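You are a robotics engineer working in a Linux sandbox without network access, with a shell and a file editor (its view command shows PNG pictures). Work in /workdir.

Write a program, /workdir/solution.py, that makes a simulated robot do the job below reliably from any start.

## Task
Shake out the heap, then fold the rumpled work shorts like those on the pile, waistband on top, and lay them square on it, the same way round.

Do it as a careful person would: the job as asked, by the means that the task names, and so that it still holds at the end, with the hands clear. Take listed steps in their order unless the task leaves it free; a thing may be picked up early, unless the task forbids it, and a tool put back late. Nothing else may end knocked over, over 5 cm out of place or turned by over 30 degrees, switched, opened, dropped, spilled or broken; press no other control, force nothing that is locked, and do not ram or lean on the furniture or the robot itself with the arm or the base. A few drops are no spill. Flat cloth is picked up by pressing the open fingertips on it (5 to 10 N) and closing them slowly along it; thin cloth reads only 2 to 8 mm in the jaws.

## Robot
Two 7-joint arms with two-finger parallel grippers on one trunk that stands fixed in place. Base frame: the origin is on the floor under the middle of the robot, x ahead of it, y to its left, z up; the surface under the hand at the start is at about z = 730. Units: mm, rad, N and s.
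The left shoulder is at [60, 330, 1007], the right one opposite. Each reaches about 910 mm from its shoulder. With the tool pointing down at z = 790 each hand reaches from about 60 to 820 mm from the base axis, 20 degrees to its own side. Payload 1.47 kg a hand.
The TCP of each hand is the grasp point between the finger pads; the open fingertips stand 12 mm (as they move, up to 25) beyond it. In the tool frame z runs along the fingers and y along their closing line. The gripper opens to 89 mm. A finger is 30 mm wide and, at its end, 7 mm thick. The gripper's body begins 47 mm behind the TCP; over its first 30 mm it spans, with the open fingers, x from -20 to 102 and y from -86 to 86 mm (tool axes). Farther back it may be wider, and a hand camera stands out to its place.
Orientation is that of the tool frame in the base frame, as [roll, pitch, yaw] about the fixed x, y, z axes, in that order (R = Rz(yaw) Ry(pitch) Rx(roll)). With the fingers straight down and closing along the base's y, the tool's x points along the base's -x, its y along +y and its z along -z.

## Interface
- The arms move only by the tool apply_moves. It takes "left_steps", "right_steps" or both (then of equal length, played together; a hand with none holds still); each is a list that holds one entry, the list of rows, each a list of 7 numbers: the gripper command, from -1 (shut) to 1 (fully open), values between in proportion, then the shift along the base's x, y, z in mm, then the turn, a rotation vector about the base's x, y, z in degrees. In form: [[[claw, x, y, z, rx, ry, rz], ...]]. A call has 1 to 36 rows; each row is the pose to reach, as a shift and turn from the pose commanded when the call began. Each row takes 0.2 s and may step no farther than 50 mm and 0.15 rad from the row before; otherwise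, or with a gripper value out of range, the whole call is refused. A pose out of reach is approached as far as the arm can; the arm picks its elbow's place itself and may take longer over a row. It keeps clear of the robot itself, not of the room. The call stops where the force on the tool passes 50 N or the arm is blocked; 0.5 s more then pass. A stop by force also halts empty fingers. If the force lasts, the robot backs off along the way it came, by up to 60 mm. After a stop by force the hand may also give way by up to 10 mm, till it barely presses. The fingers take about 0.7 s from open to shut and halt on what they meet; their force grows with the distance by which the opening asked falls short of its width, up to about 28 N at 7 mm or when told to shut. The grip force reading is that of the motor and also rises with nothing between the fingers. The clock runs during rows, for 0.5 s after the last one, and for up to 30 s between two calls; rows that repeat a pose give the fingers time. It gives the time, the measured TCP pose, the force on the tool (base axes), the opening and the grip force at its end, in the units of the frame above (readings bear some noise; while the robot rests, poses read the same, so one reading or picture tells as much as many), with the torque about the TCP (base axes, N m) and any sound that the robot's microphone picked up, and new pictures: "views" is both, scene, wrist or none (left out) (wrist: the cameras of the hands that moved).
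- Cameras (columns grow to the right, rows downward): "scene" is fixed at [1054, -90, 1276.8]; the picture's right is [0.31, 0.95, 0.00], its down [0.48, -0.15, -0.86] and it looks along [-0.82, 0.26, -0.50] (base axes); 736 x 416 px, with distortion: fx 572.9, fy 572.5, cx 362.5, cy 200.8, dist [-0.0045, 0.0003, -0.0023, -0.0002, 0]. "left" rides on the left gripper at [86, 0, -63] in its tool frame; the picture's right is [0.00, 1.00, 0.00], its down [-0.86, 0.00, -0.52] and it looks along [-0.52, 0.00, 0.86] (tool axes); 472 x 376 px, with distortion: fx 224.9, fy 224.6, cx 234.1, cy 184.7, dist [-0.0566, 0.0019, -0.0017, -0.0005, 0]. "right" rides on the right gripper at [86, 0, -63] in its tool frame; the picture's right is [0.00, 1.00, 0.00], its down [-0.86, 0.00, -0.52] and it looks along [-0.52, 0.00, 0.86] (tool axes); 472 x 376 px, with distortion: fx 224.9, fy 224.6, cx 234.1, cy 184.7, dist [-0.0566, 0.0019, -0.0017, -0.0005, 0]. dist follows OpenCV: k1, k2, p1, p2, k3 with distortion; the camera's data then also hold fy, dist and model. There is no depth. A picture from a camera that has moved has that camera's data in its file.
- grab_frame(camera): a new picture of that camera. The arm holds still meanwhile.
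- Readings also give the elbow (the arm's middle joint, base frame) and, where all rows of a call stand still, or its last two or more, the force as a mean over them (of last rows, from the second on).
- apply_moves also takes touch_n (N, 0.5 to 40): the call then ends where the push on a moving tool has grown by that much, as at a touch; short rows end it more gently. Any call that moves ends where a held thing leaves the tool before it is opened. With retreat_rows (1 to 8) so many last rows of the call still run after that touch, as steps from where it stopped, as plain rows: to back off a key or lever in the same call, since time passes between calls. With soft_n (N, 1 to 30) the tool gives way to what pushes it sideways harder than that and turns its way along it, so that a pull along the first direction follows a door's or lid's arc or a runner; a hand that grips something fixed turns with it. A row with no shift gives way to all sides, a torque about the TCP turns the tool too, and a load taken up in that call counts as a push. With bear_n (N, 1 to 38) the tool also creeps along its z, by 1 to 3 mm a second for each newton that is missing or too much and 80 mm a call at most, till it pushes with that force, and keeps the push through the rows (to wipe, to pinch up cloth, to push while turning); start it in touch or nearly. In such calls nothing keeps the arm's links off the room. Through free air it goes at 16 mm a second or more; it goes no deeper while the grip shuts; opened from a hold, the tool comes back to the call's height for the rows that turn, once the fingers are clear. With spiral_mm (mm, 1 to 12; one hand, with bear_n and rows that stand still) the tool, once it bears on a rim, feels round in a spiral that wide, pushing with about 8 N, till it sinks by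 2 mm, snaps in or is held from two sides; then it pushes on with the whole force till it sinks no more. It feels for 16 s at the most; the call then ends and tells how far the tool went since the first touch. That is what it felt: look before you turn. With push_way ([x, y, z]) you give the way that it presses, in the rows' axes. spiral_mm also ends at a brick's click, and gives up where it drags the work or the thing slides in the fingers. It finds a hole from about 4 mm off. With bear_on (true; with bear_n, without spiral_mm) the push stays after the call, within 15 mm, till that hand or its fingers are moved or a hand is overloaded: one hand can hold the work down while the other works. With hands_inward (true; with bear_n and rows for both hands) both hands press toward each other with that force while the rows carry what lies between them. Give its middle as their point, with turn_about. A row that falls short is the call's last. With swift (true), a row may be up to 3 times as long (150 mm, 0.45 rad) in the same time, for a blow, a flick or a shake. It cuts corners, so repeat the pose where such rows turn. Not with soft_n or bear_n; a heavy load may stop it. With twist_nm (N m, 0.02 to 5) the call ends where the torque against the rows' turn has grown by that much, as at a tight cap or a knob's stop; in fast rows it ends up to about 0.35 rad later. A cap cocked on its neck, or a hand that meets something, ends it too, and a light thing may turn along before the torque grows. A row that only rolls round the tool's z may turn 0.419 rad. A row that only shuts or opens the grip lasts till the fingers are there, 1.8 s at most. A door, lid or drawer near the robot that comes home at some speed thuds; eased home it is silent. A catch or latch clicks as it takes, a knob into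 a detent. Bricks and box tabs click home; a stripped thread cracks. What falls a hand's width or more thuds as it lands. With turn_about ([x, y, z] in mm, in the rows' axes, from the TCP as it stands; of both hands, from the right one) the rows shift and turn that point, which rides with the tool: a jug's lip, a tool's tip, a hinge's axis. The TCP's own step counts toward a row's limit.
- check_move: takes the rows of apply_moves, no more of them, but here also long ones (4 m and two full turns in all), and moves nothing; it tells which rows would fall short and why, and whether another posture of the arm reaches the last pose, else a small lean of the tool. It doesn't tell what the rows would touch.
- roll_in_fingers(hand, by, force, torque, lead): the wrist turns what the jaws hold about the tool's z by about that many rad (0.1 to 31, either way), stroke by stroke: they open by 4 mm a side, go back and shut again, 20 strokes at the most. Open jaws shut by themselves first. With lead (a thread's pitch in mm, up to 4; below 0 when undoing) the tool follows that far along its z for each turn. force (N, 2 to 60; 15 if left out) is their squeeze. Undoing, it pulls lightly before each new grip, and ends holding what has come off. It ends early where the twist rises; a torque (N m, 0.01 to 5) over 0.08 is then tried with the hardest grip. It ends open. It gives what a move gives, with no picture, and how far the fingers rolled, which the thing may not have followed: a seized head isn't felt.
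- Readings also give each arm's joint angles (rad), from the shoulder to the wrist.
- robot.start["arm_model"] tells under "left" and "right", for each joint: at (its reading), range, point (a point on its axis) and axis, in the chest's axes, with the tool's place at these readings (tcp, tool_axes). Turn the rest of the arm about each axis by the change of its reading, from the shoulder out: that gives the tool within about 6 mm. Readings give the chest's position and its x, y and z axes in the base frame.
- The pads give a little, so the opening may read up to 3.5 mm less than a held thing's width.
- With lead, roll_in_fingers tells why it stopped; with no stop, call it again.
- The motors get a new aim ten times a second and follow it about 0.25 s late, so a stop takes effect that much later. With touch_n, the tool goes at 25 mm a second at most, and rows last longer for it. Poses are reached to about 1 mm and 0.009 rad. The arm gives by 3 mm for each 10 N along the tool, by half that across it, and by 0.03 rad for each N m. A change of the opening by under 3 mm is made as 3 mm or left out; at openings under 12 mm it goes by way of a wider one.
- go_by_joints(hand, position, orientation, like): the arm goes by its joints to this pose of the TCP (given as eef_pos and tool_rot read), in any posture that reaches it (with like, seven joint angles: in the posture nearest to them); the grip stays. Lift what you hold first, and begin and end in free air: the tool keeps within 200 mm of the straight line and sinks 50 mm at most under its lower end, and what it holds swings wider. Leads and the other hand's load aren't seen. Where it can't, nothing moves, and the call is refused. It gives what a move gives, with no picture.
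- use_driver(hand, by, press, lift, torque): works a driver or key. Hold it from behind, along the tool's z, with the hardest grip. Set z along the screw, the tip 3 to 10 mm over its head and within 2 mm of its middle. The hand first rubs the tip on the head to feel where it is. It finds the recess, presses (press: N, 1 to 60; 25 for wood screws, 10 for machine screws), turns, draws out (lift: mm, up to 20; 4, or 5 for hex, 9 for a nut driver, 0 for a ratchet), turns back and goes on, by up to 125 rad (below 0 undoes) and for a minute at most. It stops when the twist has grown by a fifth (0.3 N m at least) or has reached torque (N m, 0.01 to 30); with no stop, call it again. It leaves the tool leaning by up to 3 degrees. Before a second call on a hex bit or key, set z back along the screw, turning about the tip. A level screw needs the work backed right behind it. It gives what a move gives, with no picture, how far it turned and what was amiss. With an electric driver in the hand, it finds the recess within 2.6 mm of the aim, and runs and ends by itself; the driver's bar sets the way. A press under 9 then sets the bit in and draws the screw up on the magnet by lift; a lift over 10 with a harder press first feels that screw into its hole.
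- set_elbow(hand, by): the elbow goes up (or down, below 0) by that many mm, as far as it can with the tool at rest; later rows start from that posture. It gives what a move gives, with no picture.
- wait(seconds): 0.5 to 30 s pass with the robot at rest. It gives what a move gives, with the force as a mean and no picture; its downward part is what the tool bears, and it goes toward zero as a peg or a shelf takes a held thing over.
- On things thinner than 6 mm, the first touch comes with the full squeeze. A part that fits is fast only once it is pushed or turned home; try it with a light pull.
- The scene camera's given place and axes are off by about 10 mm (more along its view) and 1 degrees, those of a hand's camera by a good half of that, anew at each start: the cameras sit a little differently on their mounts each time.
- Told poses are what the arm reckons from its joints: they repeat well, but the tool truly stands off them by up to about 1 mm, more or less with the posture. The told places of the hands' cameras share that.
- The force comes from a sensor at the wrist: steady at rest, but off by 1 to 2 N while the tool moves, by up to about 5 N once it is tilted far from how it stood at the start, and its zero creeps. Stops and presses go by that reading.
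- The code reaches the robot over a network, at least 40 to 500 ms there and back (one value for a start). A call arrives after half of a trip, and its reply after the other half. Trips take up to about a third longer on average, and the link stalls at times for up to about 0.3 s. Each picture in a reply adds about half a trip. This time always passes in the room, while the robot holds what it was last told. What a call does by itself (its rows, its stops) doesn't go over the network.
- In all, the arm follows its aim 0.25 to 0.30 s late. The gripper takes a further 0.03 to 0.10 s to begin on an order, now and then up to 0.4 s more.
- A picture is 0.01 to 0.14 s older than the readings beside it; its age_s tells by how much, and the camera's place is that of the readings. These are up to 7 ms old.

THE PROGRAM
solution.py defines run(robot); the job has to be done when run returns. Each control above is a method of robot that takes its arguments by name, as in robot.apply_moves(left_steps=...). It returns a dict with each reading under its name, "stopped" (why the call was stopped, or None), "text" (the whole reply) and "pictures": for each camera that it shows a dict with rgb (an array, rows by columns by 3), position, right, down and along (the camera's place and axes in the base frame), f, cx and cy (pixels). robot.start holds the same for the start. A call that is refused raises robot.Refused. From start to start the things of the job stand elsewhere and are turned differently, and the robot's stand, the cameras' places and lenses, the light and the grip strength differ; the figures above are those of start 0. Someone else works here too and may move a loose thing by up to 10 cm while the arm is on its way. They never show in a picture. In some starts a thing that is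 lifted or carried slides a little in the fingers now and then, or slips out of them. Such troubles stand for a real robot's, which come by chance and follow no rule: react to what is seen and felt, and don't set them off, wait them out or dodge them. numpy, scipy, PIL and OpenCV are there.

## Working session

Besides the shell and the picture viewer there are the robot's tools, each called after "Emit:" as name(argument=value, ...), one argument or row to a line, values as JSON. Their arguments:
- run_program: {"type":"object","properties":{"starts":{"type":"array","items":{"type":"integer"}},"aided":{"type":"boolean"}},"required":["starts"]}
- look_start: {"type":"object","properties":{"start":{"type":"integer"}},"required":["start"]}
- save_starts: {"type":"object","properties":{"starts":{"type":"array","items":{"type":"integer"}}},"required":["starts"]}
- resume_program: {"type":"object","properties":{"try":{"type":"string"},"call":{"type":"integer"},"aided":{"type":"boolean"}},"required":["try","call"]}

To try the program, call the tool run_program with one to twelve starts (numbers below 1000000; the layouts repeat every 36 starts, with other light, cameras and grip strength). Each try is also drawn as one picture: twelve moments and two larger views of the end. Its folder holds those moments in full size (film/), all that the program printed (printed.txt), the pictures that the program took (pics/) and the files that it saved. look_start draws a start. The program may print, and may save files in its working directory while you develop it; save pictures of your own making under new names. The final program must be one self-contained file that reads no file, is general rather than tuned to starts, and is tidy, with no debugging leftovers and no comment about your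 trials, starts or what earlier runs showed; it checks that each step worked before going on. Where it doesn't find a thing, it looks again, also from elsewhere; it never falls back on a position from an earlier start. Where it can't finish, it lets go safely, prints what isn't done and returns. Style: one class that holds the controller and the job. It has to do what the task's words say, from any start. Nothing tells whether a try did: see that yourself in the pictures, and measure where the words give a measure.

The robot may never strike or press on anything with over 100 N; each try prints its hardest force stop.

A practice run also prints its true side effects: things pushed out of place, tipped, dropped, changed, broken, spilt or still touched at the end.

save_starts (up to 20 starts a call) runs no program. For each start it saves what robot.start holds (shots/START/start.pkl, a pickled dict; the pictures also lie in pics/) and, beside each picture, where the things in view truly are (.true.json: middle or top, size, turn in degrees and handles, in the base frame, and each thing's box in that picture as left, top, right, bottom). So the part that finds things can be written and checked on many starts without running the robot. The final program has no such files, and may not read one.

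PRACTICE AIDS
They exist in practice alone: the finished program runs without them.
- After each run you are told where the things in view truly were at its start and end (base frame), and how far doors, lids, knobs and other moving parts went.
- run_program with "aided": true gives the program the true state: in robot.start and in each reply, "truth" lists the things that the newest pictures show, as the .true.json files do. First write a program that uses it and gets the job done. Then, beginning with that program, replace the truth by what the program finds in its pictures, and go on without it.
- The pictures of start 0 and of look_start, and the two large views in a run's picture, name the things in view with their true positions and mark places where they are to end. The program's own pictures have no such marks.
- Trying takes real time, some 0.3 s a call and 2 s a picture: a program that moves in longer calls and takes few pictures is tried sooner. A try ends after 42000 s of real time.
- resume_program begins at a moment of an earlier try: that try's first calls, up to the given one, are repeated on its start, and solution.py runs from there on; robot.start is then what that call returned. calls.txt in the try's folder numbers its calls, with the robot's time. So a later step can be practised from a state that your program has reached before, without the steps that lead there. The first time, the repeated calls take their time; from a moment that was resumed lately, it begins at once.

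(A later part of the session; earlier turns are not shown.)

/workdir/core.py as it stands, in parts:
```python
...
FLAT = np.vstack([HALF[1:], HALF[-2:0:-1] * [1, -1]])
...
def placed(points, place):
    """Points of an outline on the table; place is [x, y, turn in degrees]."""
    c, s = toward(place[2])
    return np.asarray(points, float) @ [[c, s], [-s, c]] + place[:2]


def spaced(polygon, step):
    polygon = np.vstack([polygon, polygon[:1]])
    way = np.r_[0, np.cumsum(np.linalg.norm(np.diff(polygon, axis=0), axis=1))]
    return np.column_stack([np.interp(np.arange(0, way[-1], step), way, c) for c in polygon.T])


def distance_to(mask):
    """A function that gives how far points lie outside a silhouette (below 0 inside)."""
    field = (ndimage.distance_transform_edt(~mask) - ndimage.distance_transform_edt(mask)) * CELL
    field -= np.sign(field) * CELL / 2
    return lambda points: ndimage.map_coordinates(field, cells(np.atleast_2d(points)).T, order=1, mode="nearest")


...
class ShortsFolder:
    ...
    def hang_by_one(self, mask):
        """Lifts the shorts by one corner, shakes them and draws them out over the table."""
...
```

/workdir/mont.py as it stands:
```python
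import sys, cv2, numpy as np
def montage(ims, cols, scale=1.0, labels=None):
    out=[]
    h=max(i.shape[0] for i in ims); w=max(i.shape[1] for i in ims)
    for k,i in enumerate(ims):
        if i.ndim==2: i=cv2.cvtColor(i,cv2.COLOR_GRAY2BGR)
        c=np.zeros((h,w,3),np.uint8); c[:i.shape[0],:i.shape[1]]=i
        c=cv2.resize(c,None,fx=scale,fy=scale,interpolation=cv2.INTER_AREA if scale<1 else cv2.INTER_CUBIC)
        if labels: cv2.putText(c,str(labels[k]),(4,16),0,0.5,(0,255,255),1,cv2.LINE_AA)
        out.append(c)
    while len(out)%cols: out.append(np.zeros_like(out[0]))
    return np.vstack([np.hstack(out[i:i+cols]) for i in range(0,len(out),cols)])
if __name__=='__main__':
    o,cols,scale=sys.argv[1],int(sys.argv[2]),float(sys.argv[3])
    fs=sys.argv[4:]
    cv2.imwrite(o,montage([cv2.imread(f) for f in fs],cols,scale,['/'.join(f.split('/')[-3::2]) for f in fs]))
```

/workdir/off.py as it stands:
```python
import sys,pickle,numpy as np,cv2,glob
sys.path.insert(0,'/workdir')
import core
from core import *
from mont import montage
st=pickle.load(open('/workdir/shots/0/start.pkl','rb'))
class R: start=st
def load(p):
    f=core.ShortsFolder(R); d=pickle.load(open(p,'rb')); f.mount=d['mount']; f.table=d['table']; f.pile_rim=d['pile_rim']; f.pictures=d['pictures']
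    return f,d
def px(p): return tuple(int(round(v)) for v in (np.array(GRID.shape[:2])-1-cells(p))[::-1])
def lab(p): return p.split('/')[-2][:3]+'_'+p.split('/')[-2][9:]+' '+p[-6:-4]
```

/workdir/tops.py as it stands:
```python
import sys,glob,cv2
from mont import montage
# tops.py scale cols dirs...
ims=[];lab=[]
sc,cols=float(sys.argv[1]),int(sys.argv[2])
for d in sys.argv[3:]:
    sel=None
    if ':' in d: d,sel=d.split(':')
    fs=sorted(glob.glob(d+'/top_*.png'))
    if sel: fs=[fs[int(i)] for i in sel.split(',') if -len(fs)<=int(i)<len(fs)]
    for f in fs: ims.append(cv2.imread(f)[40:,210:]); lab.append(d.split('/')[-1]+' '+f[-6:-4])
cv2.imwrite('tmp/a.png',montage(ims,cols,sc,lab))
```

View /workdir/tmp/a.png

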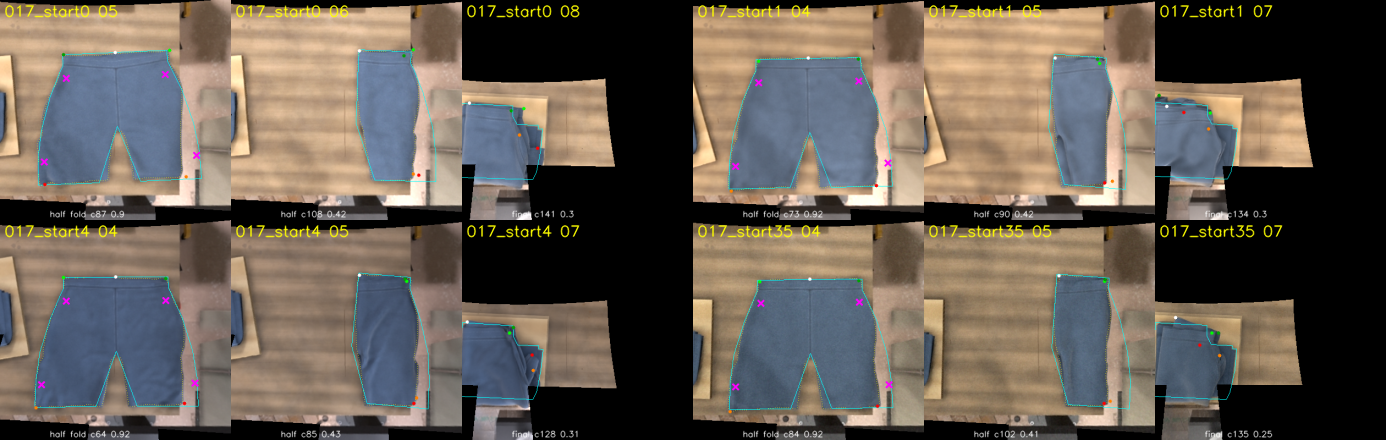

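```bash
cd /workdir && ls runs/017_start0 runs/017_start0/pics | head -150 | tr '\n' ' '; echo; sed -n '/saved half/,$p' runs/017_start0/log.txt | cut -c1-260
```

```text
runs/017_start0: calls.txt film film.png log.txt pics printed.txt solution.py state_108.pkl state_122.pkl state_142.pkl state_15.pkl state_39.pkl state_52.pkl state_67.pkl state_87.pkl top_01.pkl top_01.png top_02.pkl top_02.png top_03.pkl top_03.png top_04.pkl top_04.png top_05.pkl top_05.png top_06.pkl top_06.png top_07.pkl top_07.png top_08.pkl top_08.png  runs/017_start0/pics: 000_left.json 000_left.png 000_right.json 000_right.png 000_scene.json 000_scene.png 005_left.json 005_left.png 005_right.json 005_right.png 006_left.json 006_left.png 006_right.json 006_right.png 008_left.json 008_left.png 008_right.json 008_right.png 009_left.json 009_left.png 009_right.json 009_right.png 011_left.json 011_left.png 011_right.json 011_right.png 014_left.json 014_left.png 015_left.json 015_left.png 019_left.json 019_left.png 020_left.json 020_left.png 027_left.json 027_left.png 028_left.json 028_left.png 032_left.json 032_left.png 033_left.json 033_left.png 040_left.json 040_left.png 049_left.json 049_left.png 051_left.json 051_left.png 059_left.json 059_left.png 068_left.json 068_left.png 070_left.json 070_left.png 076_left.json 076_left.png 076_right.json 076_right.png 087_left.json 087_left.png 089_left.json 089_left.png 095_left.json 095_left.png 095_right.json 095_right.png 101_scene.json 101_scene.png 102_scene.json 102_scene.png 107_left.json 107_left.png 107_right.json 107_right.png 111_left.json 111_left.png 112_left.json 112_left.png 118_left.json 118_left.png 118_right.json 118_right.png 120_scene.json 120_scene.png 122_left.json 122_left.png 122_right.json 122_right.png 122_scene.json 122_scene.png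 126_left.json 126_left.png 126_right.json 126_right.png 134_left.json 134_left.png 135_left.json 135_left.png 141_left.json 141_left.png 142_left.json 142_left.png 148_left.json 148_left.png 149_left.json 149_left.png 155_right.json 155_right.png 156_right.json 156_right.png 162_left.json 162_left.png 163_left.json 163_left.png 163_right.json 163_right.png 
== saved half call 108 [522.0, -19.0, 725.0] [540.0, 694.0, 766.0] [540. 695.   5.]
== half fit [757.2 114.7  -1.9] [ 4.7 46.1 71.8 84.4] {'name': 'blue work shorts', 'centre': [522.0, -19.0, 725.0], 'corners': [[287.0, 68.0, 732.0], [291.0, -100.0, 713.0], [758.0, -84.0, 733.0], [754.0, 116.0, 741.0]], 'top_z': 776.0, 'own_corners': [[302.0,
#109 apply  t260.6 r6 l[532, 912, 795] F[-0.2, 0.6, 0.7] w88.7/0 e569 q[-2.6, -0.9, 1.2]
#110 apply {'touch_n': 5} t263.1 r5 l[532, 912, 747] F[-0.5, 0.6, 0.7] w88.7/0 e575 q[-2.6, -0.9, 1.3]
#111 apply  t268.0 r11 l[564, 638, 743] F[-0.4, 0.3, 0.8] w88.7/0 e547 q[-2.4, -0.7, 1.5]
#112 apply  t269.3 r2 l[564, 638, 873] F[-0.4, 0.3, 0.4] w88.7/0 e516 q[-2.3, -0.6, 1.4]
#113 apply  t273.1 r6 l[481, 733, 1086] F[-0.4, 0.0, 0.7] w88.7/0 e523 q[-1.6, -0.5, -0.4]
#114 apply  t275.4 r4 l[572, 645, 1103] F[-0.2, 0.5, 0.5] w88.7/0 e489 q[-1.8, -0.7, -0.2]
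#115 apply  t279.4 r6 l[775, 427, 792] F[-0.6, 0.5, 0.5] w88.7/0 e442 q[-2.2, -1.0, 0.2]
#116 apply {'touch_n': 5} t282.0 r4 l[775, 427, 744] F[-0.3, 0.1, 0.3] w88.7/0 e443 q[-2.2, -1.0, 0.2]
#117 apply  t285.1 r7 l[627, 424, 743] F[-0.7, 0.4, 0.6] w88.7/0 e523 q[-2.1, -1.0, 0.4]
#118 apply  t287.0 r3 l[628, 423, 872] F[-0.6, 0.2, 0.2] w88.7/0 e506 q[-2.0, -0.8, 0.3]
#119 apply  t289.2 r3 l[498, 474, 1085] F[-0.5, 0.2, 0.7] w88.7/0 e511 q[-1.0, -0.7, 0.2]
#120 apply  t290.9 r2 l[588, 386, 1103] F[-0.3, 0.1, 0.6] w88.7/0 e404 q[-1.7, -0.5, 0.2]
#121 apply  t292.4 r2 l[478, 478, 1095] F[-0.3, 1.0, 0.2] w88.7/0 e460 q[-1.2, -0.5, 0.0] r[480, -260, 1050] F[0.1, -0.2, 0.3] w88.7/0 e-330 q[0.0, 0.0, 0.2]
#122 go_by {'hand': 'left'} t294.7 r3 l[480, 479, 1099] F[-0.5, 0.3, 0.5] w88.7/0 e346 q[-0.3, -0.0, -0.3]
== saved board True call 122 [522.0, -19.0, 725.0] [422.0, 433.0, 766.0] [423. 433.  -2.]
#123 apply  t297.5 r3 r[478, -176, 903] F[-2.4, 3.2, 3.7] w88.7/0 e-341 q[-0.3, 1.4, -1.1]
#124 apply  t298.8 r2 r[477, -176, 724] F[-2.0, 3.4, 4.4] w88.7/0 e-346 q[-0.2, 1.5, -1.4]
#125 apply  t300.0 r6 r[479, -106, 724] F[-2.3, 3.3, 3.9] w88.7/0 e-315 q[-0.1, 1.6, -1.4]
#126 apply  t302.5 r40 r[480, -110, 735] F[-2.2, -2.1, 2.9] w9.3/28 e-317 q[-0.1, 1.6, -1.4]
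== z [[486, 84, 753, -2, 0, 0, -1], [480, -84]]
#127 apply  t306.2 r64 l[487, 105, 854] F[-0.4, 0.4, 0.6] w39.7/0 e286 q[0.2, -0.0, 0.5]
#128 apply  t307.9 r29 l[487, 105, 769] F[-0.1, 0.4, 0.5] w39.7/0 e269 q[0.1, -0.1, 0.5]
#129 apply {'bear_n': 10} t309.1 r22 l[488, 103, 759] F[-0.6, 0.4, 4.6] w39.7/1 e267 q[0.1, -0.1, 0.5]
#130 apply {'bear_n': 10} t311.1 r35 l[488, 85, 759] F[-0.1, 1.8, 7.1] w4.1/7 e260 q[0.1, -0.1, 0.6]
#131 apply  t311.9 r14 l[486, 85, 778] F[0.1, -0.3, 0.0] w4.1/6 e265 q[0.1, -0.1, 0.6]
#132 apply  t314.9 r43 l[482, 84, 1137] F[-0.1, 0.4, -0.9] w3.5/6 e310 q[0.2, -0.1, 0.5] r[481, -102, 1122] F[-2.0, 4.0, 2.3] w8.7/28 e-334 q[-0.1, 1.5, -0.6]
#133 apply {'swift': True} t317.5 r34 l[482, 85, 1138] F[-0.2, 0.5, -0.3] w3.5/6 e310 q[0.2, -0.1, 0.5] r[481, -102, 1122] F[-2.1, 3.8, 2.5] w8.7/27 e-334 q[-0.1, 1.5, -0.6]
#134 apply  t320.8 r42 l[586, 551, 1110] F[0.0, -0.1, -0.5] w3.5/6 e354 q[-0.5, 0.2, -0.6] r[590, 364, 1096] F[-2.0, 3.9, 2.5] w8.7/28 e-128 q[0.1, 1.5, -0.1]
#135 apply  t324.7 r52 l[449, 555, 954] F[-0.3, 0.5, 0.2] w3.5/6 e355 q[-0.6, 0.2, -0.7] r[450, 368, 942] F[-1.8, 3.3, 3.4] w8.4/26 e-89 q[-0.6, 2.4, -1.0]
#136 apply  t328.0 r52 l[305, 561, 808] F[1.8, 0.1, 7.7] w3.5/6 e382 q[-1.0, 0.2, -1.2] r[297, 375, 806] F[-0.2, 3.8, 11.9] w8.1/25 e-55 q[-0.7, 2.8, -2.4]
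#137 apply  t331.4 r61 l[306, 561, 809] F[-0.8, 1.6, 1.9] w29.3/0 e379 q[-1.0, 0.2, -1.2] r[297, 376, 808] F[-2.1, 2.9, 4.7] w20.3/0 e-55 q[-0.7, 2.8, -2.4]
#138 apply  t332.8 r24 l[275, 560, 868] F[-0.3, 0.2, 0.6] w29.3/0 e299 q[-0.7, -0.0, -1.1] r[294, 305, 814] F[-0.7, 3.2, 4.3] w20.3/0 e-78 q[-0.8, 2.8, -2.4]
#139 apply  t334.3 r14 l[250, 560, 1052] F[0.2, 0.3, 0.5] w29.3/0 e244 q[-0.4, -0.0, -0.9] r[292, 246, 955] F[-1.8, 3.5, 4.6] w20.3/0 e-189 q[-1.0, 2.4, -2.4]
== held True
#140 apply  t336.1 r3 l[365, 432, 1055] F[-0.5, 0.6, 0.6] w88.7/0 e261 q[-0.0, 0.1, -0.5]
#141 apply  t337.7 r3 l[455, 384, 1053] F[0.0, 0.4, 0.2] w88.7/0 e284 q[0.3, -0.0, -0.1]
#142 apply  t342.7 r8 l[478, 480, 1096] F[0.0, 0.4, 0.7] w88.7/0 e331 q[0.1, 0.0, -0.4] r[480, -260, 1050] F[0.1, 0.0, 0.3] w88.7/0 e-364 q[-0.6, -0.1, 0.3]
== saved draped call 142 [394.0, 442.0, 789.0] [422.0, 433.0, 766.0] [423. 433.  -2.]
#143 apply  t345.5 r3 l[211, 434, 794] F[-0.7, 0.2, 0.7] w88.7/0 e284 q[0.2, -0.1, -0.4]
#144 apply {'touch_n': 5} t348.0 r29 l[213, 435, 758] F[-0.4, -0.4, 3.7] w88.7/0 e311 q[0.2, -0.2, -0.3] stopped in row 1 (left hand): the force on the tool changed by as much as was asked; the commanded pose now lies on the row's line, as far along as the too
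#145 apply  t349.2 r15 l[211, 434, 886] F[-0.4, 0.1, 0.0] w88.7/0 e246 q[0.1, -0.1, -0.5]
#146 apply  t351.3 r3 l[366, 472, 1089] F[-0.2, 0.4, 0.9] w88.7/0 e255 q[-0.0, 0.2, -0.6]
#147 apply  t352.9 r2 l[455, 384, 1106] F[-0.5, 0.6, 0.9] w88.7/0 e280 q[0.4, -0.0, -0.1]
#148 apply  t355.9 r4 l[212, 439, 797] F[-0.1, 0.6, 0.3] w88.7/0 e292 q[0.1, -0.2, -0.4]
#149 apply {'touch_n': 5} t358.3 r21 l[214, 440, 760] F[-0.6, 0.3, 3.5] w88.7/0 e316 q[0.1, -0.2, -0.3] stopped in row 1 (left hand): the force on the tool changed by as much as was asked; the commanded pose now lies on the row's line, as far along as the tool
#150 apply  t359.5 r13 l[212, 440, 890] F[-0.7, 0.5, 0.6] w88.7/0 e254 q[0.1, -0.1, -0.5]
#151 apply  t361.6 r2 l[367, 474, 1090] F[-0.7, 0.5, 0.8] w88.7/0 e262 q[-0.1, 0.1, -0.6]
#152 apply  t363.2 r2 l[457, 386, 1107] F[-0.2, 0.7, 0.7] w88.7/0 e285 q[0.3, -0.0, -0.1]
#153 apply  t366.2 r5 l[212, 440, 797] F[-0.8, 0.4, 0.4] w88.7/0 e295 q[0.1, -0.2, -0.4]
#154 apply {'touch_n': 5} t368.7 r23 l[215, 440, 760] F[-1.0, 0.0, 3.7] w88.7/0 e320 q[0.1, -0.2, -0.3] stopped in row 1 (left hand): the force on the tool changed by as much as was asked; the commanded pose now lies on the row's line, as far along as the tool
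#155 apply  t369.9 r13 l[213, 440, 889] F[-0.8, 0.5, 0.8] w88.7/0 e261 q[0.1, -0.1, -0.4]
#156 apply  t372.1 r2 l[366, 474, 1090] F[-0.4, 0.6, 0.5] w88.7/0 e267 q[-0.1, 0.1, -0.5]
#157 apply  t373.6 r3 l[456, 386, 1107] F[-0.3, 0.6, 0.8] w88.7/0 e286 q[0.3, -0.0, -0.1]
#158 apply  t376.8 r4 l[212, 440, 798] F[-0.6, 0.8, 0.5] w88.7/0 e299 q[0.1, -0.2, -0.4]
#159 apply {'touch_n': 5} t379.3 r25 l[214, 441, 760] F[-0.1, 0.0, 3.4] w88.7/0 e322 q[0.0, -0.3, -0.3] stopped in row 1 (left hand): the force on the tool changed by as much as was asked; the commanded pose now lies on the row's line, as far along as the tool
#160 apply  t380.4 r13 l[212, 440, 888] F[-0.6, 0.5, 0.3] w88.7/0 e266 q[0.0, -0.2, -0.4]
#161 apply  t382.6 r2 l[367, 473, 1090] F[-0.4, 0.4, 0.4] w88.7/0 e274 q[-0.1, 0.1, -0.5]
#162 apply  t384.2 r2 l[456, 385, 1107] F[-0.6, 0.5, 0.8] w88.7/0 e293 q[0.3, -0.1, -0.1]
#163 apply  t387.2 r3 l[212, 439, 797] F[-0.6, 0.3, 0.2] w88.7/0 e304 q[0.0, -0.2, -0.3]
#164 apply {'touch_n': 5} t389.7 r19 l[214, 440, 760] F[-0.2, 0.4, 3.3] w88.7/0 e324 q[0.0, -0.3, -0.3] stopped in row 1 (left hand): the force on the tool changed by as much as was asked; the commanded pose now lies on the row's line, as far along as the tool
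#165 apply  t390.9 r11 l[212, 439, 889] F[-0.8, 0.4, 0.4] w88.7/0 e273 q[0.0, -0.2, -0.4]
#166 apply  t393.1 r3 l[366, 474, 1090] F[-0.7, 0.3, 0.9] w88.7/0 e278 q[-0.1, 0.1, -0.5]
#167 apply  t394.6 r2 l[456, 385, 1106] F[-0.5, 0.0, 0.4] w88.7/0 e296 q[0.2, -0.1, -0.1]
#168 apply  t397.6 r4 l[212, 440, 797] F[-0.3, 0.3, 0.6] w88.7/0 e307 q[-0.0, -0.2, -0.3]
#169 apply {'touch_n': 5} t400.2 r24 l[214, 441, 760] F[-0.6, 0.1, 3.6] w88.7/0 e327 q[-0.0, -0.3, -0.3] stopped in row 1 (left hand): the force on the tool changed by as much as was asked; the commanded pose now lies on the row's line, as far along as the too
#170 apply  t401.3 r11 l[212, 440, 889] F[-0.7, 0.4, 0.5] w88.7/0 e276 q[-0.0, -0.2, -0.4]
#171 apply  t403.6 r3 l[366, 474, 1089] F[-0.2, 0.7, 0.7] w88.7/0 e287 q[-0.2, 0.0, -0.5]
#172 apply  t405.2 r3 l[456, 385, 1107] F[-0.7, 0.3, 0.6] w88.7/0 e301 q[0.2, -0.1, -0.1]
#173 apply  t408.3 r4 l[213, 440, 798] F[-0.6, 0.5, 0.4] w88.7/0 e308 q[-0.1, -0.2, -0.3]
#174 apply {'touch_n': 5} t410.9 r26 l[214, 440, 759] F[-0.6, 0.1, 3.6] w88.7/0 e329 q[-0.1, -0.3, -0.3] stopped in row 1 (left hand): the force on the tool changed by as much as was asked; the commanded pose now lies on the row's line, as far along as the too
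#175 apply  t412.0 r13 l[212, 440, 888] F[-0.8, 0.5, 0.3] w88.7/0 e281 q[-0.1, -0.2, -0.4]
#176 apply  t414.2 r4 l[367, 474, 1090] F[-0.2, 0.1, 0.6] w88.7/0 e292 q[-0.2, 0.0, -0.4]
#177 apply  t415.9 r3 l[456, 386, 1107] F[-0.3, 0.6, 0.8] w88.7/0 e305 q[0.2, -0.1, -0.1]
#178 apply  t418.9 r5 l[212, 439, 797] F[-0.4, 0.2, 0.5] w88.7/0 e314 q[-0.1, -0.3, -0.3]
#179 apply {'touch_n': 5} t421.5 r27 l[214, 441, 760] F[-0.6, 0.3, 3.4] w88.7/0 e330 q[-0.1, -0.3, -0.3] stopped in row 1 (left hand): the force on the tool changed by as much as was asked; the commanded pose now lies on the row's line, as far along as the too
#180 apply  t422.6 r17 l[212, 440, 888] F[-0.5, 0.1, 0.2] w88.7/0 e287 q[-0.1, -0.2, -0.4]
#181 apply  t424.8 r3 l[367, 474, 1090] F[-0.3, 0.2, 1.0] w88.7/0 e297 q[-0.2, 0.0, -0.4]
#182 apply  t426.5 r3 l[457, 386, 1107] F[-0.3, 0.3, 0.4] w88.7/0 e308 q[0.2, -0.1, -0.1]
== home False
#183 apply  t427.9 r2 l[479, 480, 1100] F[-0.4, 0.4, 0.3] w88.7/0 e338 q[-0.0, 0.0, -0.3] r[480, -260, 1050] F[0.2, -0.4, 0.5] w88.7/0 e-364 q[-0.6, -0.1, 0.3]
#184 go_by {'hand': 'right'} t429.4 r2 r[480, -260, 1050] F[0.5, -0.2, 0.6] w88.7/0 e-332 q[-0.0, -0.0, 0.2]
```

```bash
cd /workdir && python3 -c "
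import cv2,glob
from mont import montage
ims=[]
for s in (0,1,4,35):
    f=sorted(glob.glob('runs/017_start%d/top_*.png'%s))[-1]
    ims.append(cv2.imread(f)[180:420,160:400])
cv2.imwrite('tmp/a.png',montage(ims,4,1.6))
"
```

```text
(no output)
```

View /workdir/tmp/a.png

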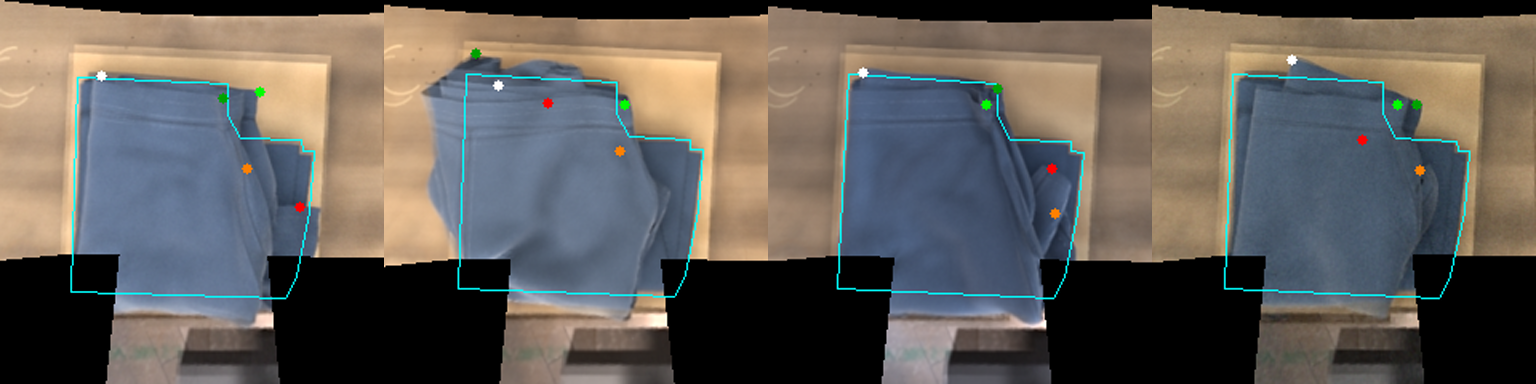

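View /workdir/runs/017_start4/film.png

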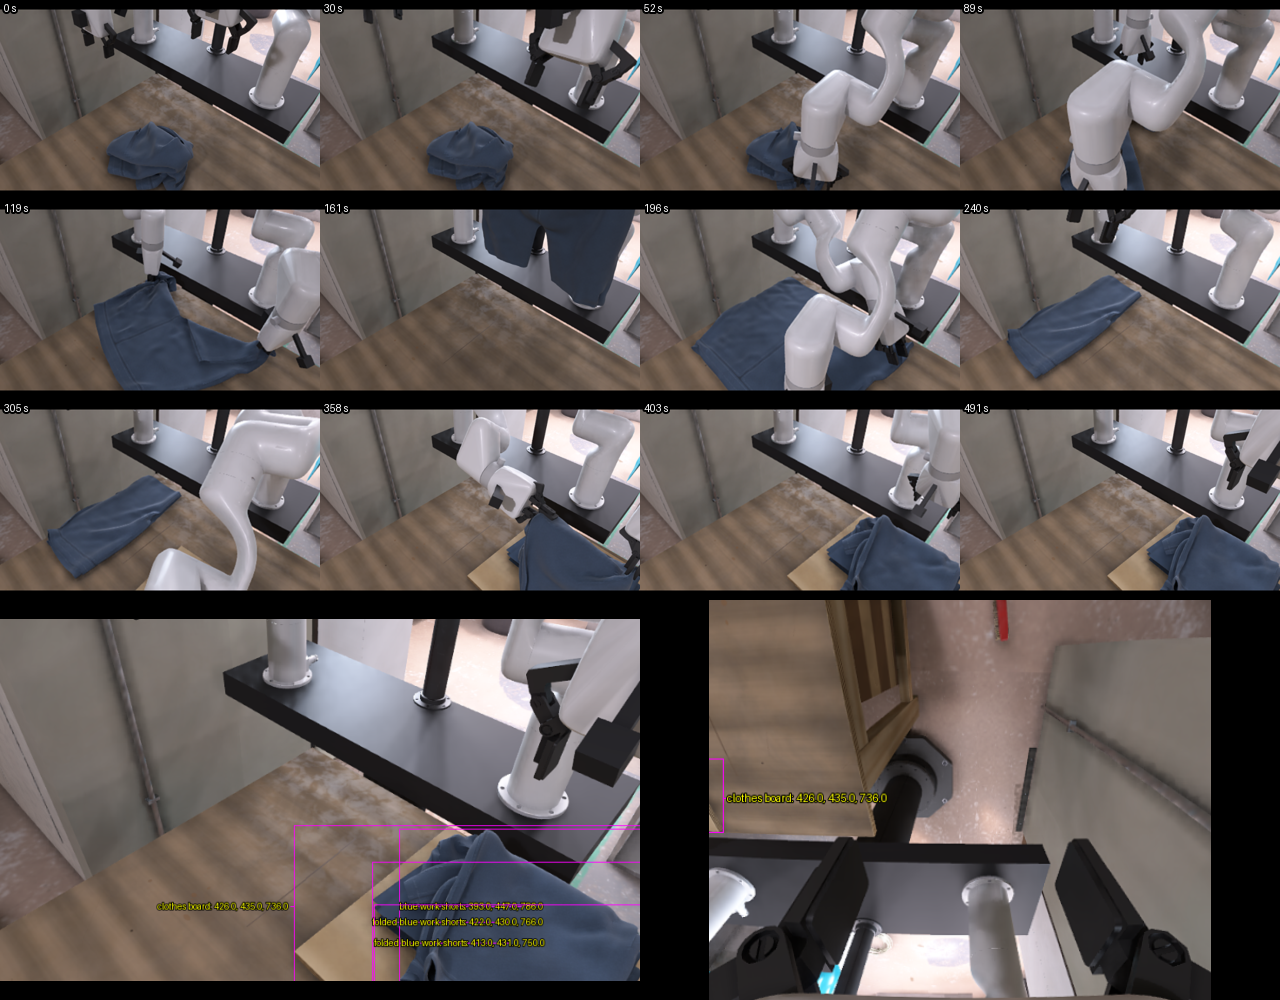

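```bash
cd /workdir && for s in 0 1 4 35 5 6 9; do echo $s $(ls runs/017_start$s/pics/*scene.png | xargs -n1 basename | cut -c1-3 | tr '\n' ' '); done; cat runs/017_start4/printed.txt | head; ls runs/017_start4/film
```

```text
0 000 101 102 120 122 163 165 166 167 169 173
1 000 086 087 105 107 157 159 160 161 163 167
4 000 074 075 094 096 150 152 153 154 156 160
35 000 098 099 117 119 157 159 160 161 163 167
5 000 151 152 173 174 191 193
6 000 087 088 107 109
9 000 088 089 111 112 130 132
rounds 3 real 2908
00_0s.png
01_30s.png
02_52s.png
03_89s.png
04_119s.png
05_161s.png
06_196s.png
07_240s.png
08_305s.png
09_358s.png
10_403s.png
11_491s.png
```

```bash
cd /workdir && python3 mont.py tmp/a.png 3 0.62 runs/017_start4/pics/{094,096,150,152,153,154,156,160}_scene.png runs/017_start0/pics/{163,165,166,167}_scene.png
```

```text
(no output)
```

View /workdir/tmp/a.png

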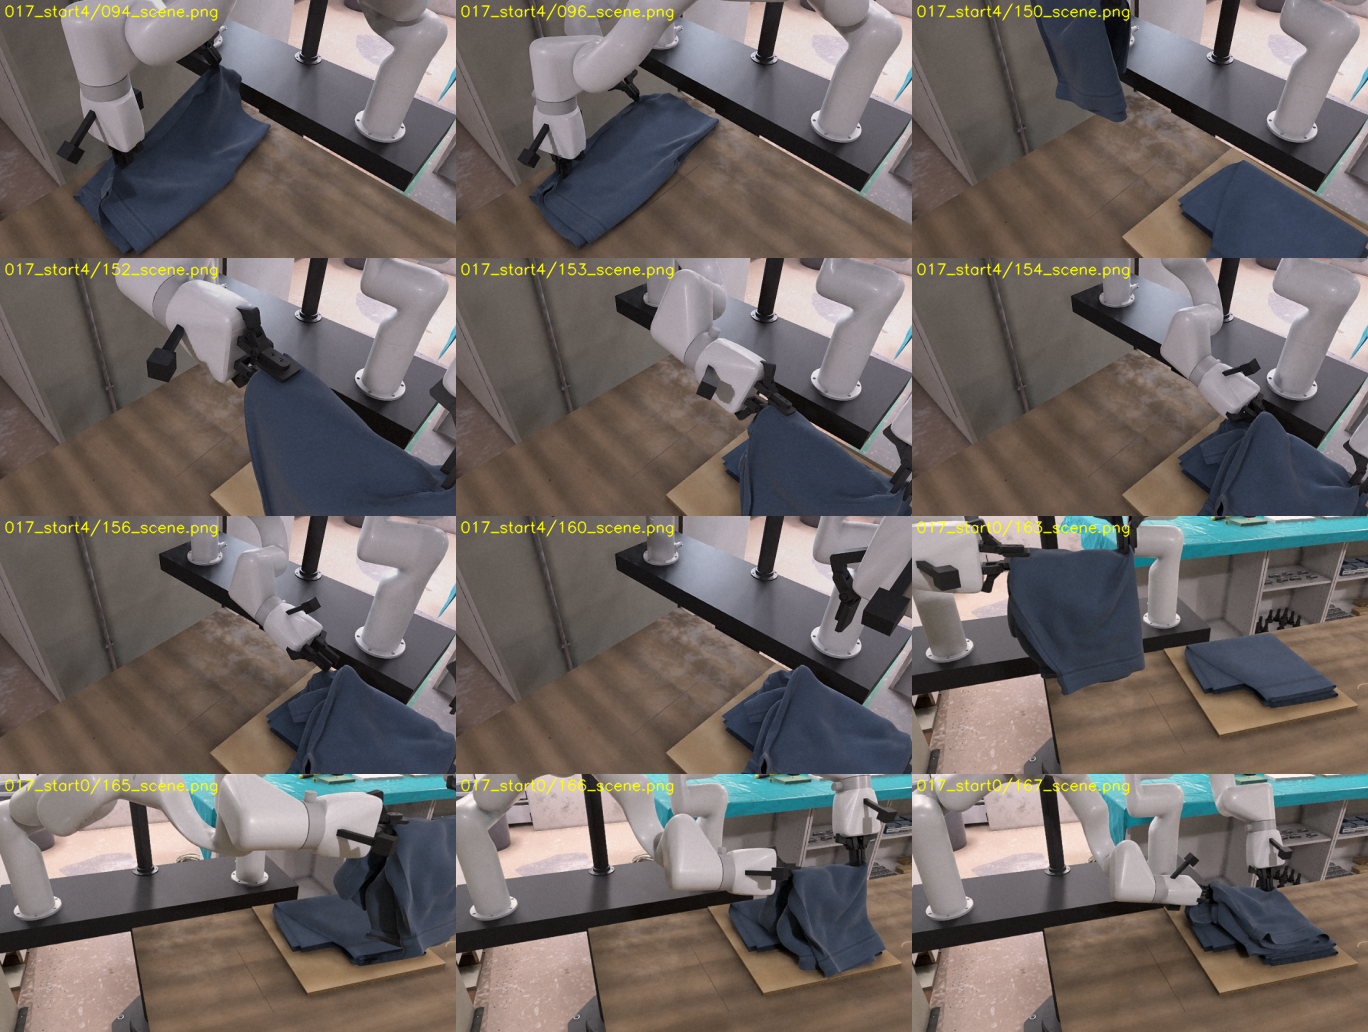

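```bash
cd /workdir && python3 -c "
import pickle,glob
for s in (0,1,4,35):
    f=sorted(glob.glob('runs/017_start%d/top_*.pkl'%s))[-1]
    d=pickle.load(open(f,'rb')); print(s,d['truth']); print('   ',d['true_pile'])
"; cat shots/0/pics/000_scene.true.json | tr -d ' \n' | cut -c1-1500
```

```text
0 {'name': 'blue work shorts', 'centre': [394.0, 442.0, 789.0], 'corners': [[280.0, 324.0, 783.0], [545.0, 354.0, 772.0], [563.0, 557.0, 786.0], [278.0, 572.0, 784.0]], 'top_z': 840.0, 'own_corners': [[401.0, 304.0, 776.0], [449.0, 370.0, 776.0], [545.0, 354.0, 772.0], [536.0, 399.0, 815.0]], 'lies_open': 0.3, 'neck': [564.0, 552.0, 777.0]}
    {'name': 'folded blue work shorts', 'centre': [422.0, 433.0, 766.0], 'size': [317.0, 278.0, 16.0], 'yaw': -91.0, 'tilt': 0, 'foot_top_z': [758.0, 774.0]}
1 {'name': 'blue work shorts', 'centre': [434.0, 491.0, 790.0], 'corners': [[282.0, 367.0, 794.0], [535.0, 374.0, 786.0], [591.0, 570.0, 768.0], [295.0, 559.0, 786.0]], 'top_z': 834.0, 'own_corners': [[530.0, 474.0, 775.0], [470.0, 385.0, 776.0], [528.0, 378.0, 791.0], [592.0, 564.0, 759.0]], 'lies_open': 0.3, 'neck': [551.0, 537.0, 825.0]}
    {'name': 'folded blue work shorts', 'centre': [424.0, 427.0, 766.0], 'size': [317.0, 278.0, 16.0], 'yaw': -91.0, 'tilt': 0, 'foot_top_z': [758.0, 774.0]}
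4 {'name': 'blue work shorts', 'centre': [393.0, 448.0, 787.0], 'corners': [[274.0, 317.0, 781.0], [551.0, 384.0, 780.0], [569.0, 560.0, 785.0], [278.0, 567.0, 775.0]], 'top_z': 841.0, 'own_corners': [[447.0, 323.0, 783.0], [391.0, 321.0, 780.0], [528.0, 406.0, 827.0], [547.0, 391.0, 784.0]], 'lies_open': 0.31, 'neck': [569.0, 560.0, 785.0]}
    {'name': 'folded blue work shorts', 'centre': [422.0, 430.0, 766.0], 'size': [317.0, 278.0, 16.0], 'yaw': -91.0, 'tilt': 0, 'foot_top_z': [758.0, 774.0]}
35 {'name': 'blue work shorts', 'centre': [403.0, 445.0, 792.0], 'corners': [[292.0, 375.0, 778.0], [527.0, 341.0, 786.0], [585.0, 503.0, 783.0], [296.0, 564.0, 774.0]], 'top_z': 840.0, 'own_corners': [[483.0, 417.0, 775.0], [446.0, 343.0, 785.0], [528.0, 372.0, 803.0], [528.0, 348.0, 781.0]], 'lies_open': 0.25, 'neck': [585.0, 503.0, 783.0]}
    {'name': 'folded blue work shorts', 'centre': [422.0, 429.0, 766.0], 'size': [317.0, 278.0, 16.0], 'yaw': -91.0, 'tilt': 0, 'foot_top_z': [758.0, 774.0]}
{"time_s":0.0,"things":[{"name":"blueworkshorts","centre":[545.0,196.0,763.0],"corners":[[426.0,256.0,740.0],[507.0,82.0,731.0],[666.0,232.0,741.0],[558.0,330.0,736.0]],"top_z":852.0,"own_corners":[[596.0,187.0,731.0],[591.0,305.0,731.0],[482.0,318.0,733.0],[456.0,169.0,733.0]],"lies_open":0.18,"neck":[528.0,273.0,731.0],"box":[352,271,539,402]}]}
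```

```bash
cd /workdir && python3 tops.py 0.55 6 runs/017_start5:-3,-2,-1 runs/017_start6:-3,-2,-1 runs/017_start9:-3,-2,-1 runs/017_start12:-3,-2,-1 runs/017_start31:-3,-2,-1 runs/017_start8:-3,-2,-1
```

```text
(no output)
```

View /workdir/tmp/a.png

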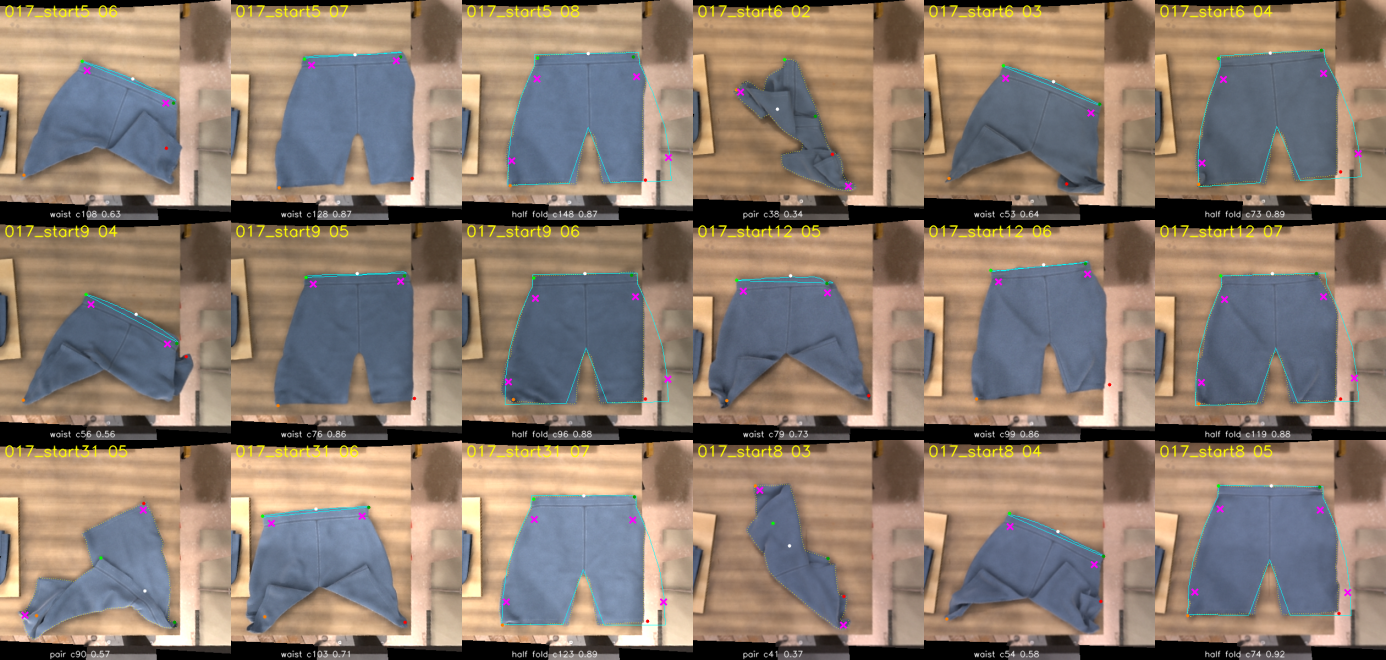

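```bash
cd /workdir && ls runs/017_start6/pics | tail -22 | grep png | tr '\n' ' '; python3 mont.py tmp/a.png 4 0.47 runs/017_start6/pics/{107,109}_scene.png runs/017_start5/pics/{191,193}_scene.png runs/017_start9/pics/{130,132}_scene.png runs/017_start6/film/{10,11}*.png; for d in runs/013* runs/014* runs/015*; do echo $d; head -3 $d/log.txt | cut -c1-150; tail -1 $d/calls.txt | cut -c1-100; ls $d | grep top.*png | tr '\n' ' '; echo; done
```

```text
098_left.png 104_left.png 104_right.png 107_scene.png 109_left.png 109_right.png 109_scene.png 113_left.png 113_right.png 121_left.png 122_left.png runs/013_start1
16 23.8 s grab_frame

runs/014_start4
16 25.8 s grab_frame

runs/015_start1
#1 apply  t2.1 r2 l[438, 400, 1080] F[-0.3, 0.0, 0.2] w88.7/0 e433 q[-0.8, -0.3, -3.0] r[389, -180, 1080] F[0.1, 0.1, 0.1] w88.7/0 e-367 q[-0.1, -0.0,
#2 apply  t7.7 r5 l[480, 480, 1100] F[-0.5, -0.1, 0.3] w88.7/0 e356 q[-0.6, -0.1, -0.3] r[481, -260, 1050] F[0.1, -0.1, 0.1] w88.7/0 e-325 q[0.1, 0.0,
#3 go_by {'hand': 'left'} t9.5 r2 l[480, 480, 1100] F[-0.6, -0.1, 0.3] w88.7/0 e337 q[-0.0, -0.0, -0.3]
28 72.0 s apply_moves

runs/015_start4
#1 apply  t1.8 r2 l[387, 400, 1080] F[-0.1, 0.3, -0.1] w88.8/0 e489 q[-0.7, -0.5, -2.8] r[496, -180, 1081] F[-0.5, -0.1, 0.2] w88.8/0 e-312 q[0.4, 0.0
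#2 apply  t7.3 r6 l[480, 480, 1100] F[0.0, -0.3, 0.0] w88.8/0 e357 q[-0.6, -0.1, -0.3] r[480, -260, 1050] F[-0.4, -0.4, -0.3] w88.8/0 e-307 q[0.4, 0.1
#3 go_by {'hand': 'left'} t9.3 r3 l[480, 480, 1100] F[-0.3, 0.4, -0.3] w88.8/0 e338 q[-0.0, -0.0, -0.3]
39 107.3 s apply_moves

runs/015_start7
#1 apply  t1.4 r2 l[488, 400, 1080] F[0.1, 0.0, -0.4] w88.9/0 e289 q[0.8, 0.2, 2.8] r[389, -180, 1080] F[-0.1, 0.4, -0.5] w88.9/0 e-369 q[-0.1, -0.0, 
#2 apply  t6.6 r6 l[480, 480, 1100] F[-0.1, -0.3, -0.3] w88.9/0 e326 q[0.4, 0.0, -0.4] r[480, -260, 1051] F[0.0, -0.1, 0.1] w88.9/0 e-326 q[0.1, 0.0, 
#3 go_by {'hand': 'left'} t8.0 r2 l[480, 480, 1100] F[0.3, -0.2, -0.4] w88.9/0 e334 q[0.1, 0.0, -0.4]
38 88.7 s apply_moves

runs/015_start8
#1 apply  t1.5 r2 l[485, 400, 1080] F[-0.2, -0.1, -0.1] w88.8/0 e218 q[1.1, 0.4, 2.6] r[388, -180, 1080] F[-0.1, 0.2, -0.2] w88.8/0 e-367 q[-0.1, -0.0
#2 apply  t6.7 r5 l[480, 481, 1100] F[0.0, -0.2, 0.4] w88.8/0 e316 q[0.6, 0.1, -0.4] r[480, -260, 1050] F[0.2, 0.1, 0.2] w88.8/0 e-325 q[0.1, 0.0, 0.2
#3 go_by {'hand': 'left'} t8.4 r2 l[480, 480, 1100] F[-0.1, 0.0, -0.2] w88.8/0 e337 q[0.0, 0.0, -0.3]
44 108.4 s go_by_joints

runs/015_start9
#1 apply  t1.4 r1 l[394, 401, 1080] F[0.4, -0.3, -0.3] w88.9/0 e500 q[-0.8, -0.5, -2.8] r[459, -181, 1080] F[-0.3, -0.1, -0.2] w88.9/0 e-331 q[-0.0, 0
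#2 apply  t6.7 r5 l[480, 480, 1100] F[0.2, 0.0, 0.2] w88.9/0 e361 q[-0.7, -0.1, -0.3] r[480, -260, 1050] F[0.2, -0.1, 0.0] w88.9/0 e-325 q[0.1, 0.0, 0
#3 go_by {'hand': 'left'} t8.4 r2 l[480, 480, 1100] F[0.1, -0.3, -0.1] w88.9/0 e337 q[-0.0, -0.0, -0.3]
28 66.2 s apply_moves
head: cannot open 'runs/013_start1/log.txt' for reading: No such file or directory
head: cannot open 'runs/014_start4/log.txt' for reading: No such file or directory
```

View /workdir/tmp/a.png

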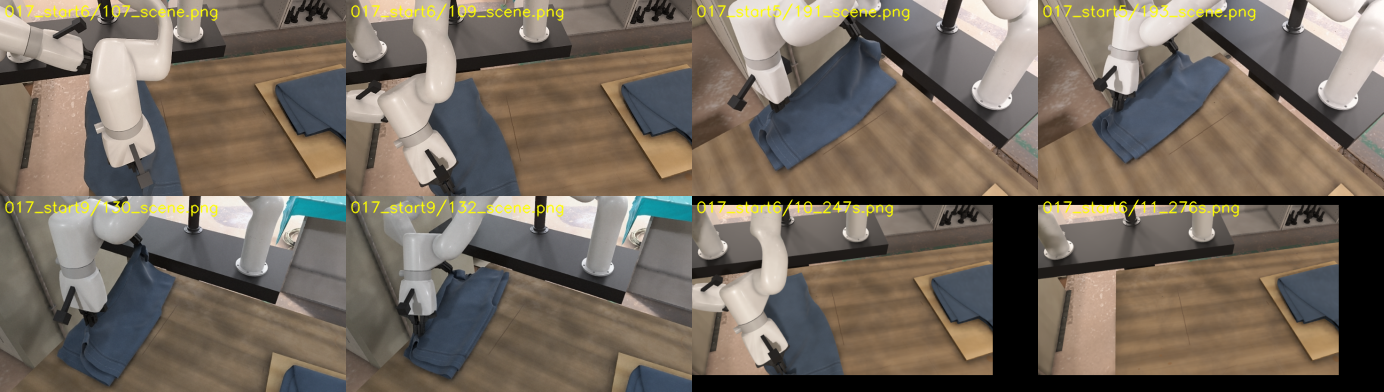

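```bash
cd /workdir && python3 tops.py 0.5 7 runs/017_start2 runs/017_start3; grep -h "==" runs/017_start2/log.txt | cut -c1-150 | head -30
```

```text
== {'waist': 'A', 'fold': 'along'} 735.6950729494439 -76.0 [485. 615.   7.]
== saved  call 16 [533.0, 217.0, 763.0] [482.0, 616.0, 766.0] [485. 615.   7.]
== one [[438, 335, 758, -55, 0, 0, -1]]
== saved  call 39 [515.0, 190.0, 745.0] [477.0, 686.0, 766.0] [478. 683.   1.]
== pair [[773, 344, 759, 59, 3, 4, -1], [301, 27, 758, 24, 0, 0, -1]]
== saved  call 54 [387.0, 170.0, 745.0] [477.0, 686.0, 766.0] [478. 683.   1.]
== pair [[288, 495, 771, 89, 0, -10, -1], [266, -34, 760, 106, 6, -19, -1]]
== saved  call 69 [403.0, 167.0, 741.0] [477.0, 686.0, 766.0] [478. 683.   1.]
== pair [[297, 498, 772, 105, 4, -14, -1], [268, -25, 760, 78, -3, -15, -1]]
== saved  call 84 [416.0, 166.0, 739.0] [477.0, 686.0, 766.0] [478. 683.   1.]
== pair [[288, 497, 772, 106, 4, -14, -1], [277, -27, 759, 63, -5, -9, -1]]
== saved  call 99 [434.0, 158.0, 738.0] [477.0, 686.0, 766.0] [478. 683.   1.]
== pair [[309, 492, 770, 119, 0, 0, -1], [286, -29, 759, 44, -7, -7, -1]]
== saved  call 114 [441.0, 155.0, 738.0] [477.0, 686.0, 766.0] [478. 683.   1.]
== pair [[308, 488, 772, -43, -11, 10, -1], [293, -30, 759, 39, -8, -6, -1]]
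== saved  call 129 [440.0, 154.0, 737.0] [477.0, 686.0, 766.0] [478. 683.   1.]
== pair [[311, 485, 771, -39, -8, 6, -1], [287, -26, 759, 34, -8, -6, -1]]
== saved  call 144 [442.0, 149.0, 737.0] [477.0, 686.0, 766.0] [478. 683.   1.]
== pair [[309, 479, 771, -27, -9, 5, -1], [295, -36, 759, 43, -7, -7, -1]]
== saved  call 159 [433.0, 160.0, 738.0] [477.0, 686.0, 766.0] [478. 683.   1.]
```

View /workdir/tmp/a.png

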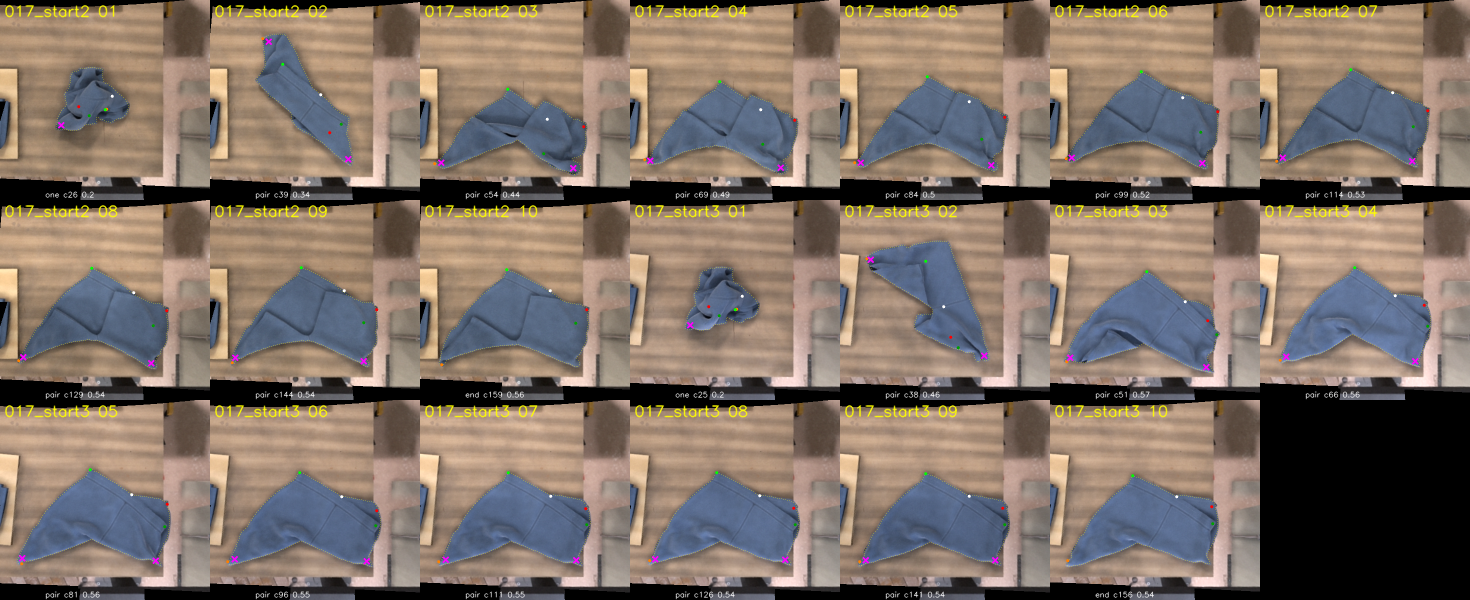

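```bash
cd /workdir
cat > tmp/f1.py <<'E'
from off import *
for p in sorted(glob.glob('runs/017_*/top_*.pkl')):
    f,d=load(p)
    if d['tag'] not in('half fold',): continue
    m=d['mask']; pts=spaced(FLAT,10); dist=distance_to(m)
    pl=np.array([700,157,0.])
    for _ in range(3):
        keep=placed(pts,pl)[:,1]>-77+12
        r=least_squares(lambda q:dist(placed(pts[keep],q)),pl,loss='cauchy',f_scale=5,x_scale=[1,1,.25]); pl=r.x
    t=d['truth']
    print(lab(p),round(d['table'],1),pl.round(1),'crotch',placed([-268,0],pl).round(),np.percentile(abs(r.fun),[50,80,90,100]).round(1),t['neck'],t['top_z'],np.array(t['own_corners']).astype(int).tolist())
E
PYTHONPATH=. python3 tmp/f1.py; grep -h "== half fit" runs/017_*/log.txt | sed 's/.*top_z/top_z/' | cut -c1-220
```

```text
top_z': 776.0, 'own_corners': [[302.0, -104.0, 654.0], [306.0, -85.0, 614.0], [758.0, -84.0, 733.0], [737.0, -50.0, 776.0]], 'lies_open': 0.42, 'neck': [754.0, 112.0, 732.0]}
top_z': 768.0, 'own_corners': [[274.0, -78.0, 638.0], [281.0, -106.0, 604.0], [709.0, -59.0, 767.0], [724.0, -53.0, 741.0]], 'lies_open': 0.42, 'neck': [727.0, 102.0, 753.0]}
top_z': 766.0, 'own_corners': [[273.0, -75.0, 631.0], [281.0, -98.0, 666.0], [717.0, -78.0, 753.0], [722.0, -79.0, 736.0]], 'lies_open': 0.41, 'neck': [736.0, 88.0, 744.0]}
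top_z': 777.0, 'own_corners': [[271.0, -86.0, 645.0], [293.0, -95.0, 717.0], [715.0, -61.0, 777.0], [724.0, -54.0, 739.0]], 'lies_open': 0.43, 'neck': [738.0, 113.0, 746.0]}Traceback (most recent call last):
  File "/workdir/tmp/f1.py", line 1, in <module>
    from off import *
  File "/workdir/off.py", line 1, in <module>
    import sys,pickle,numpy as np,cv2,glob
ModuleNotFoundError: No module named 'cv2'
```

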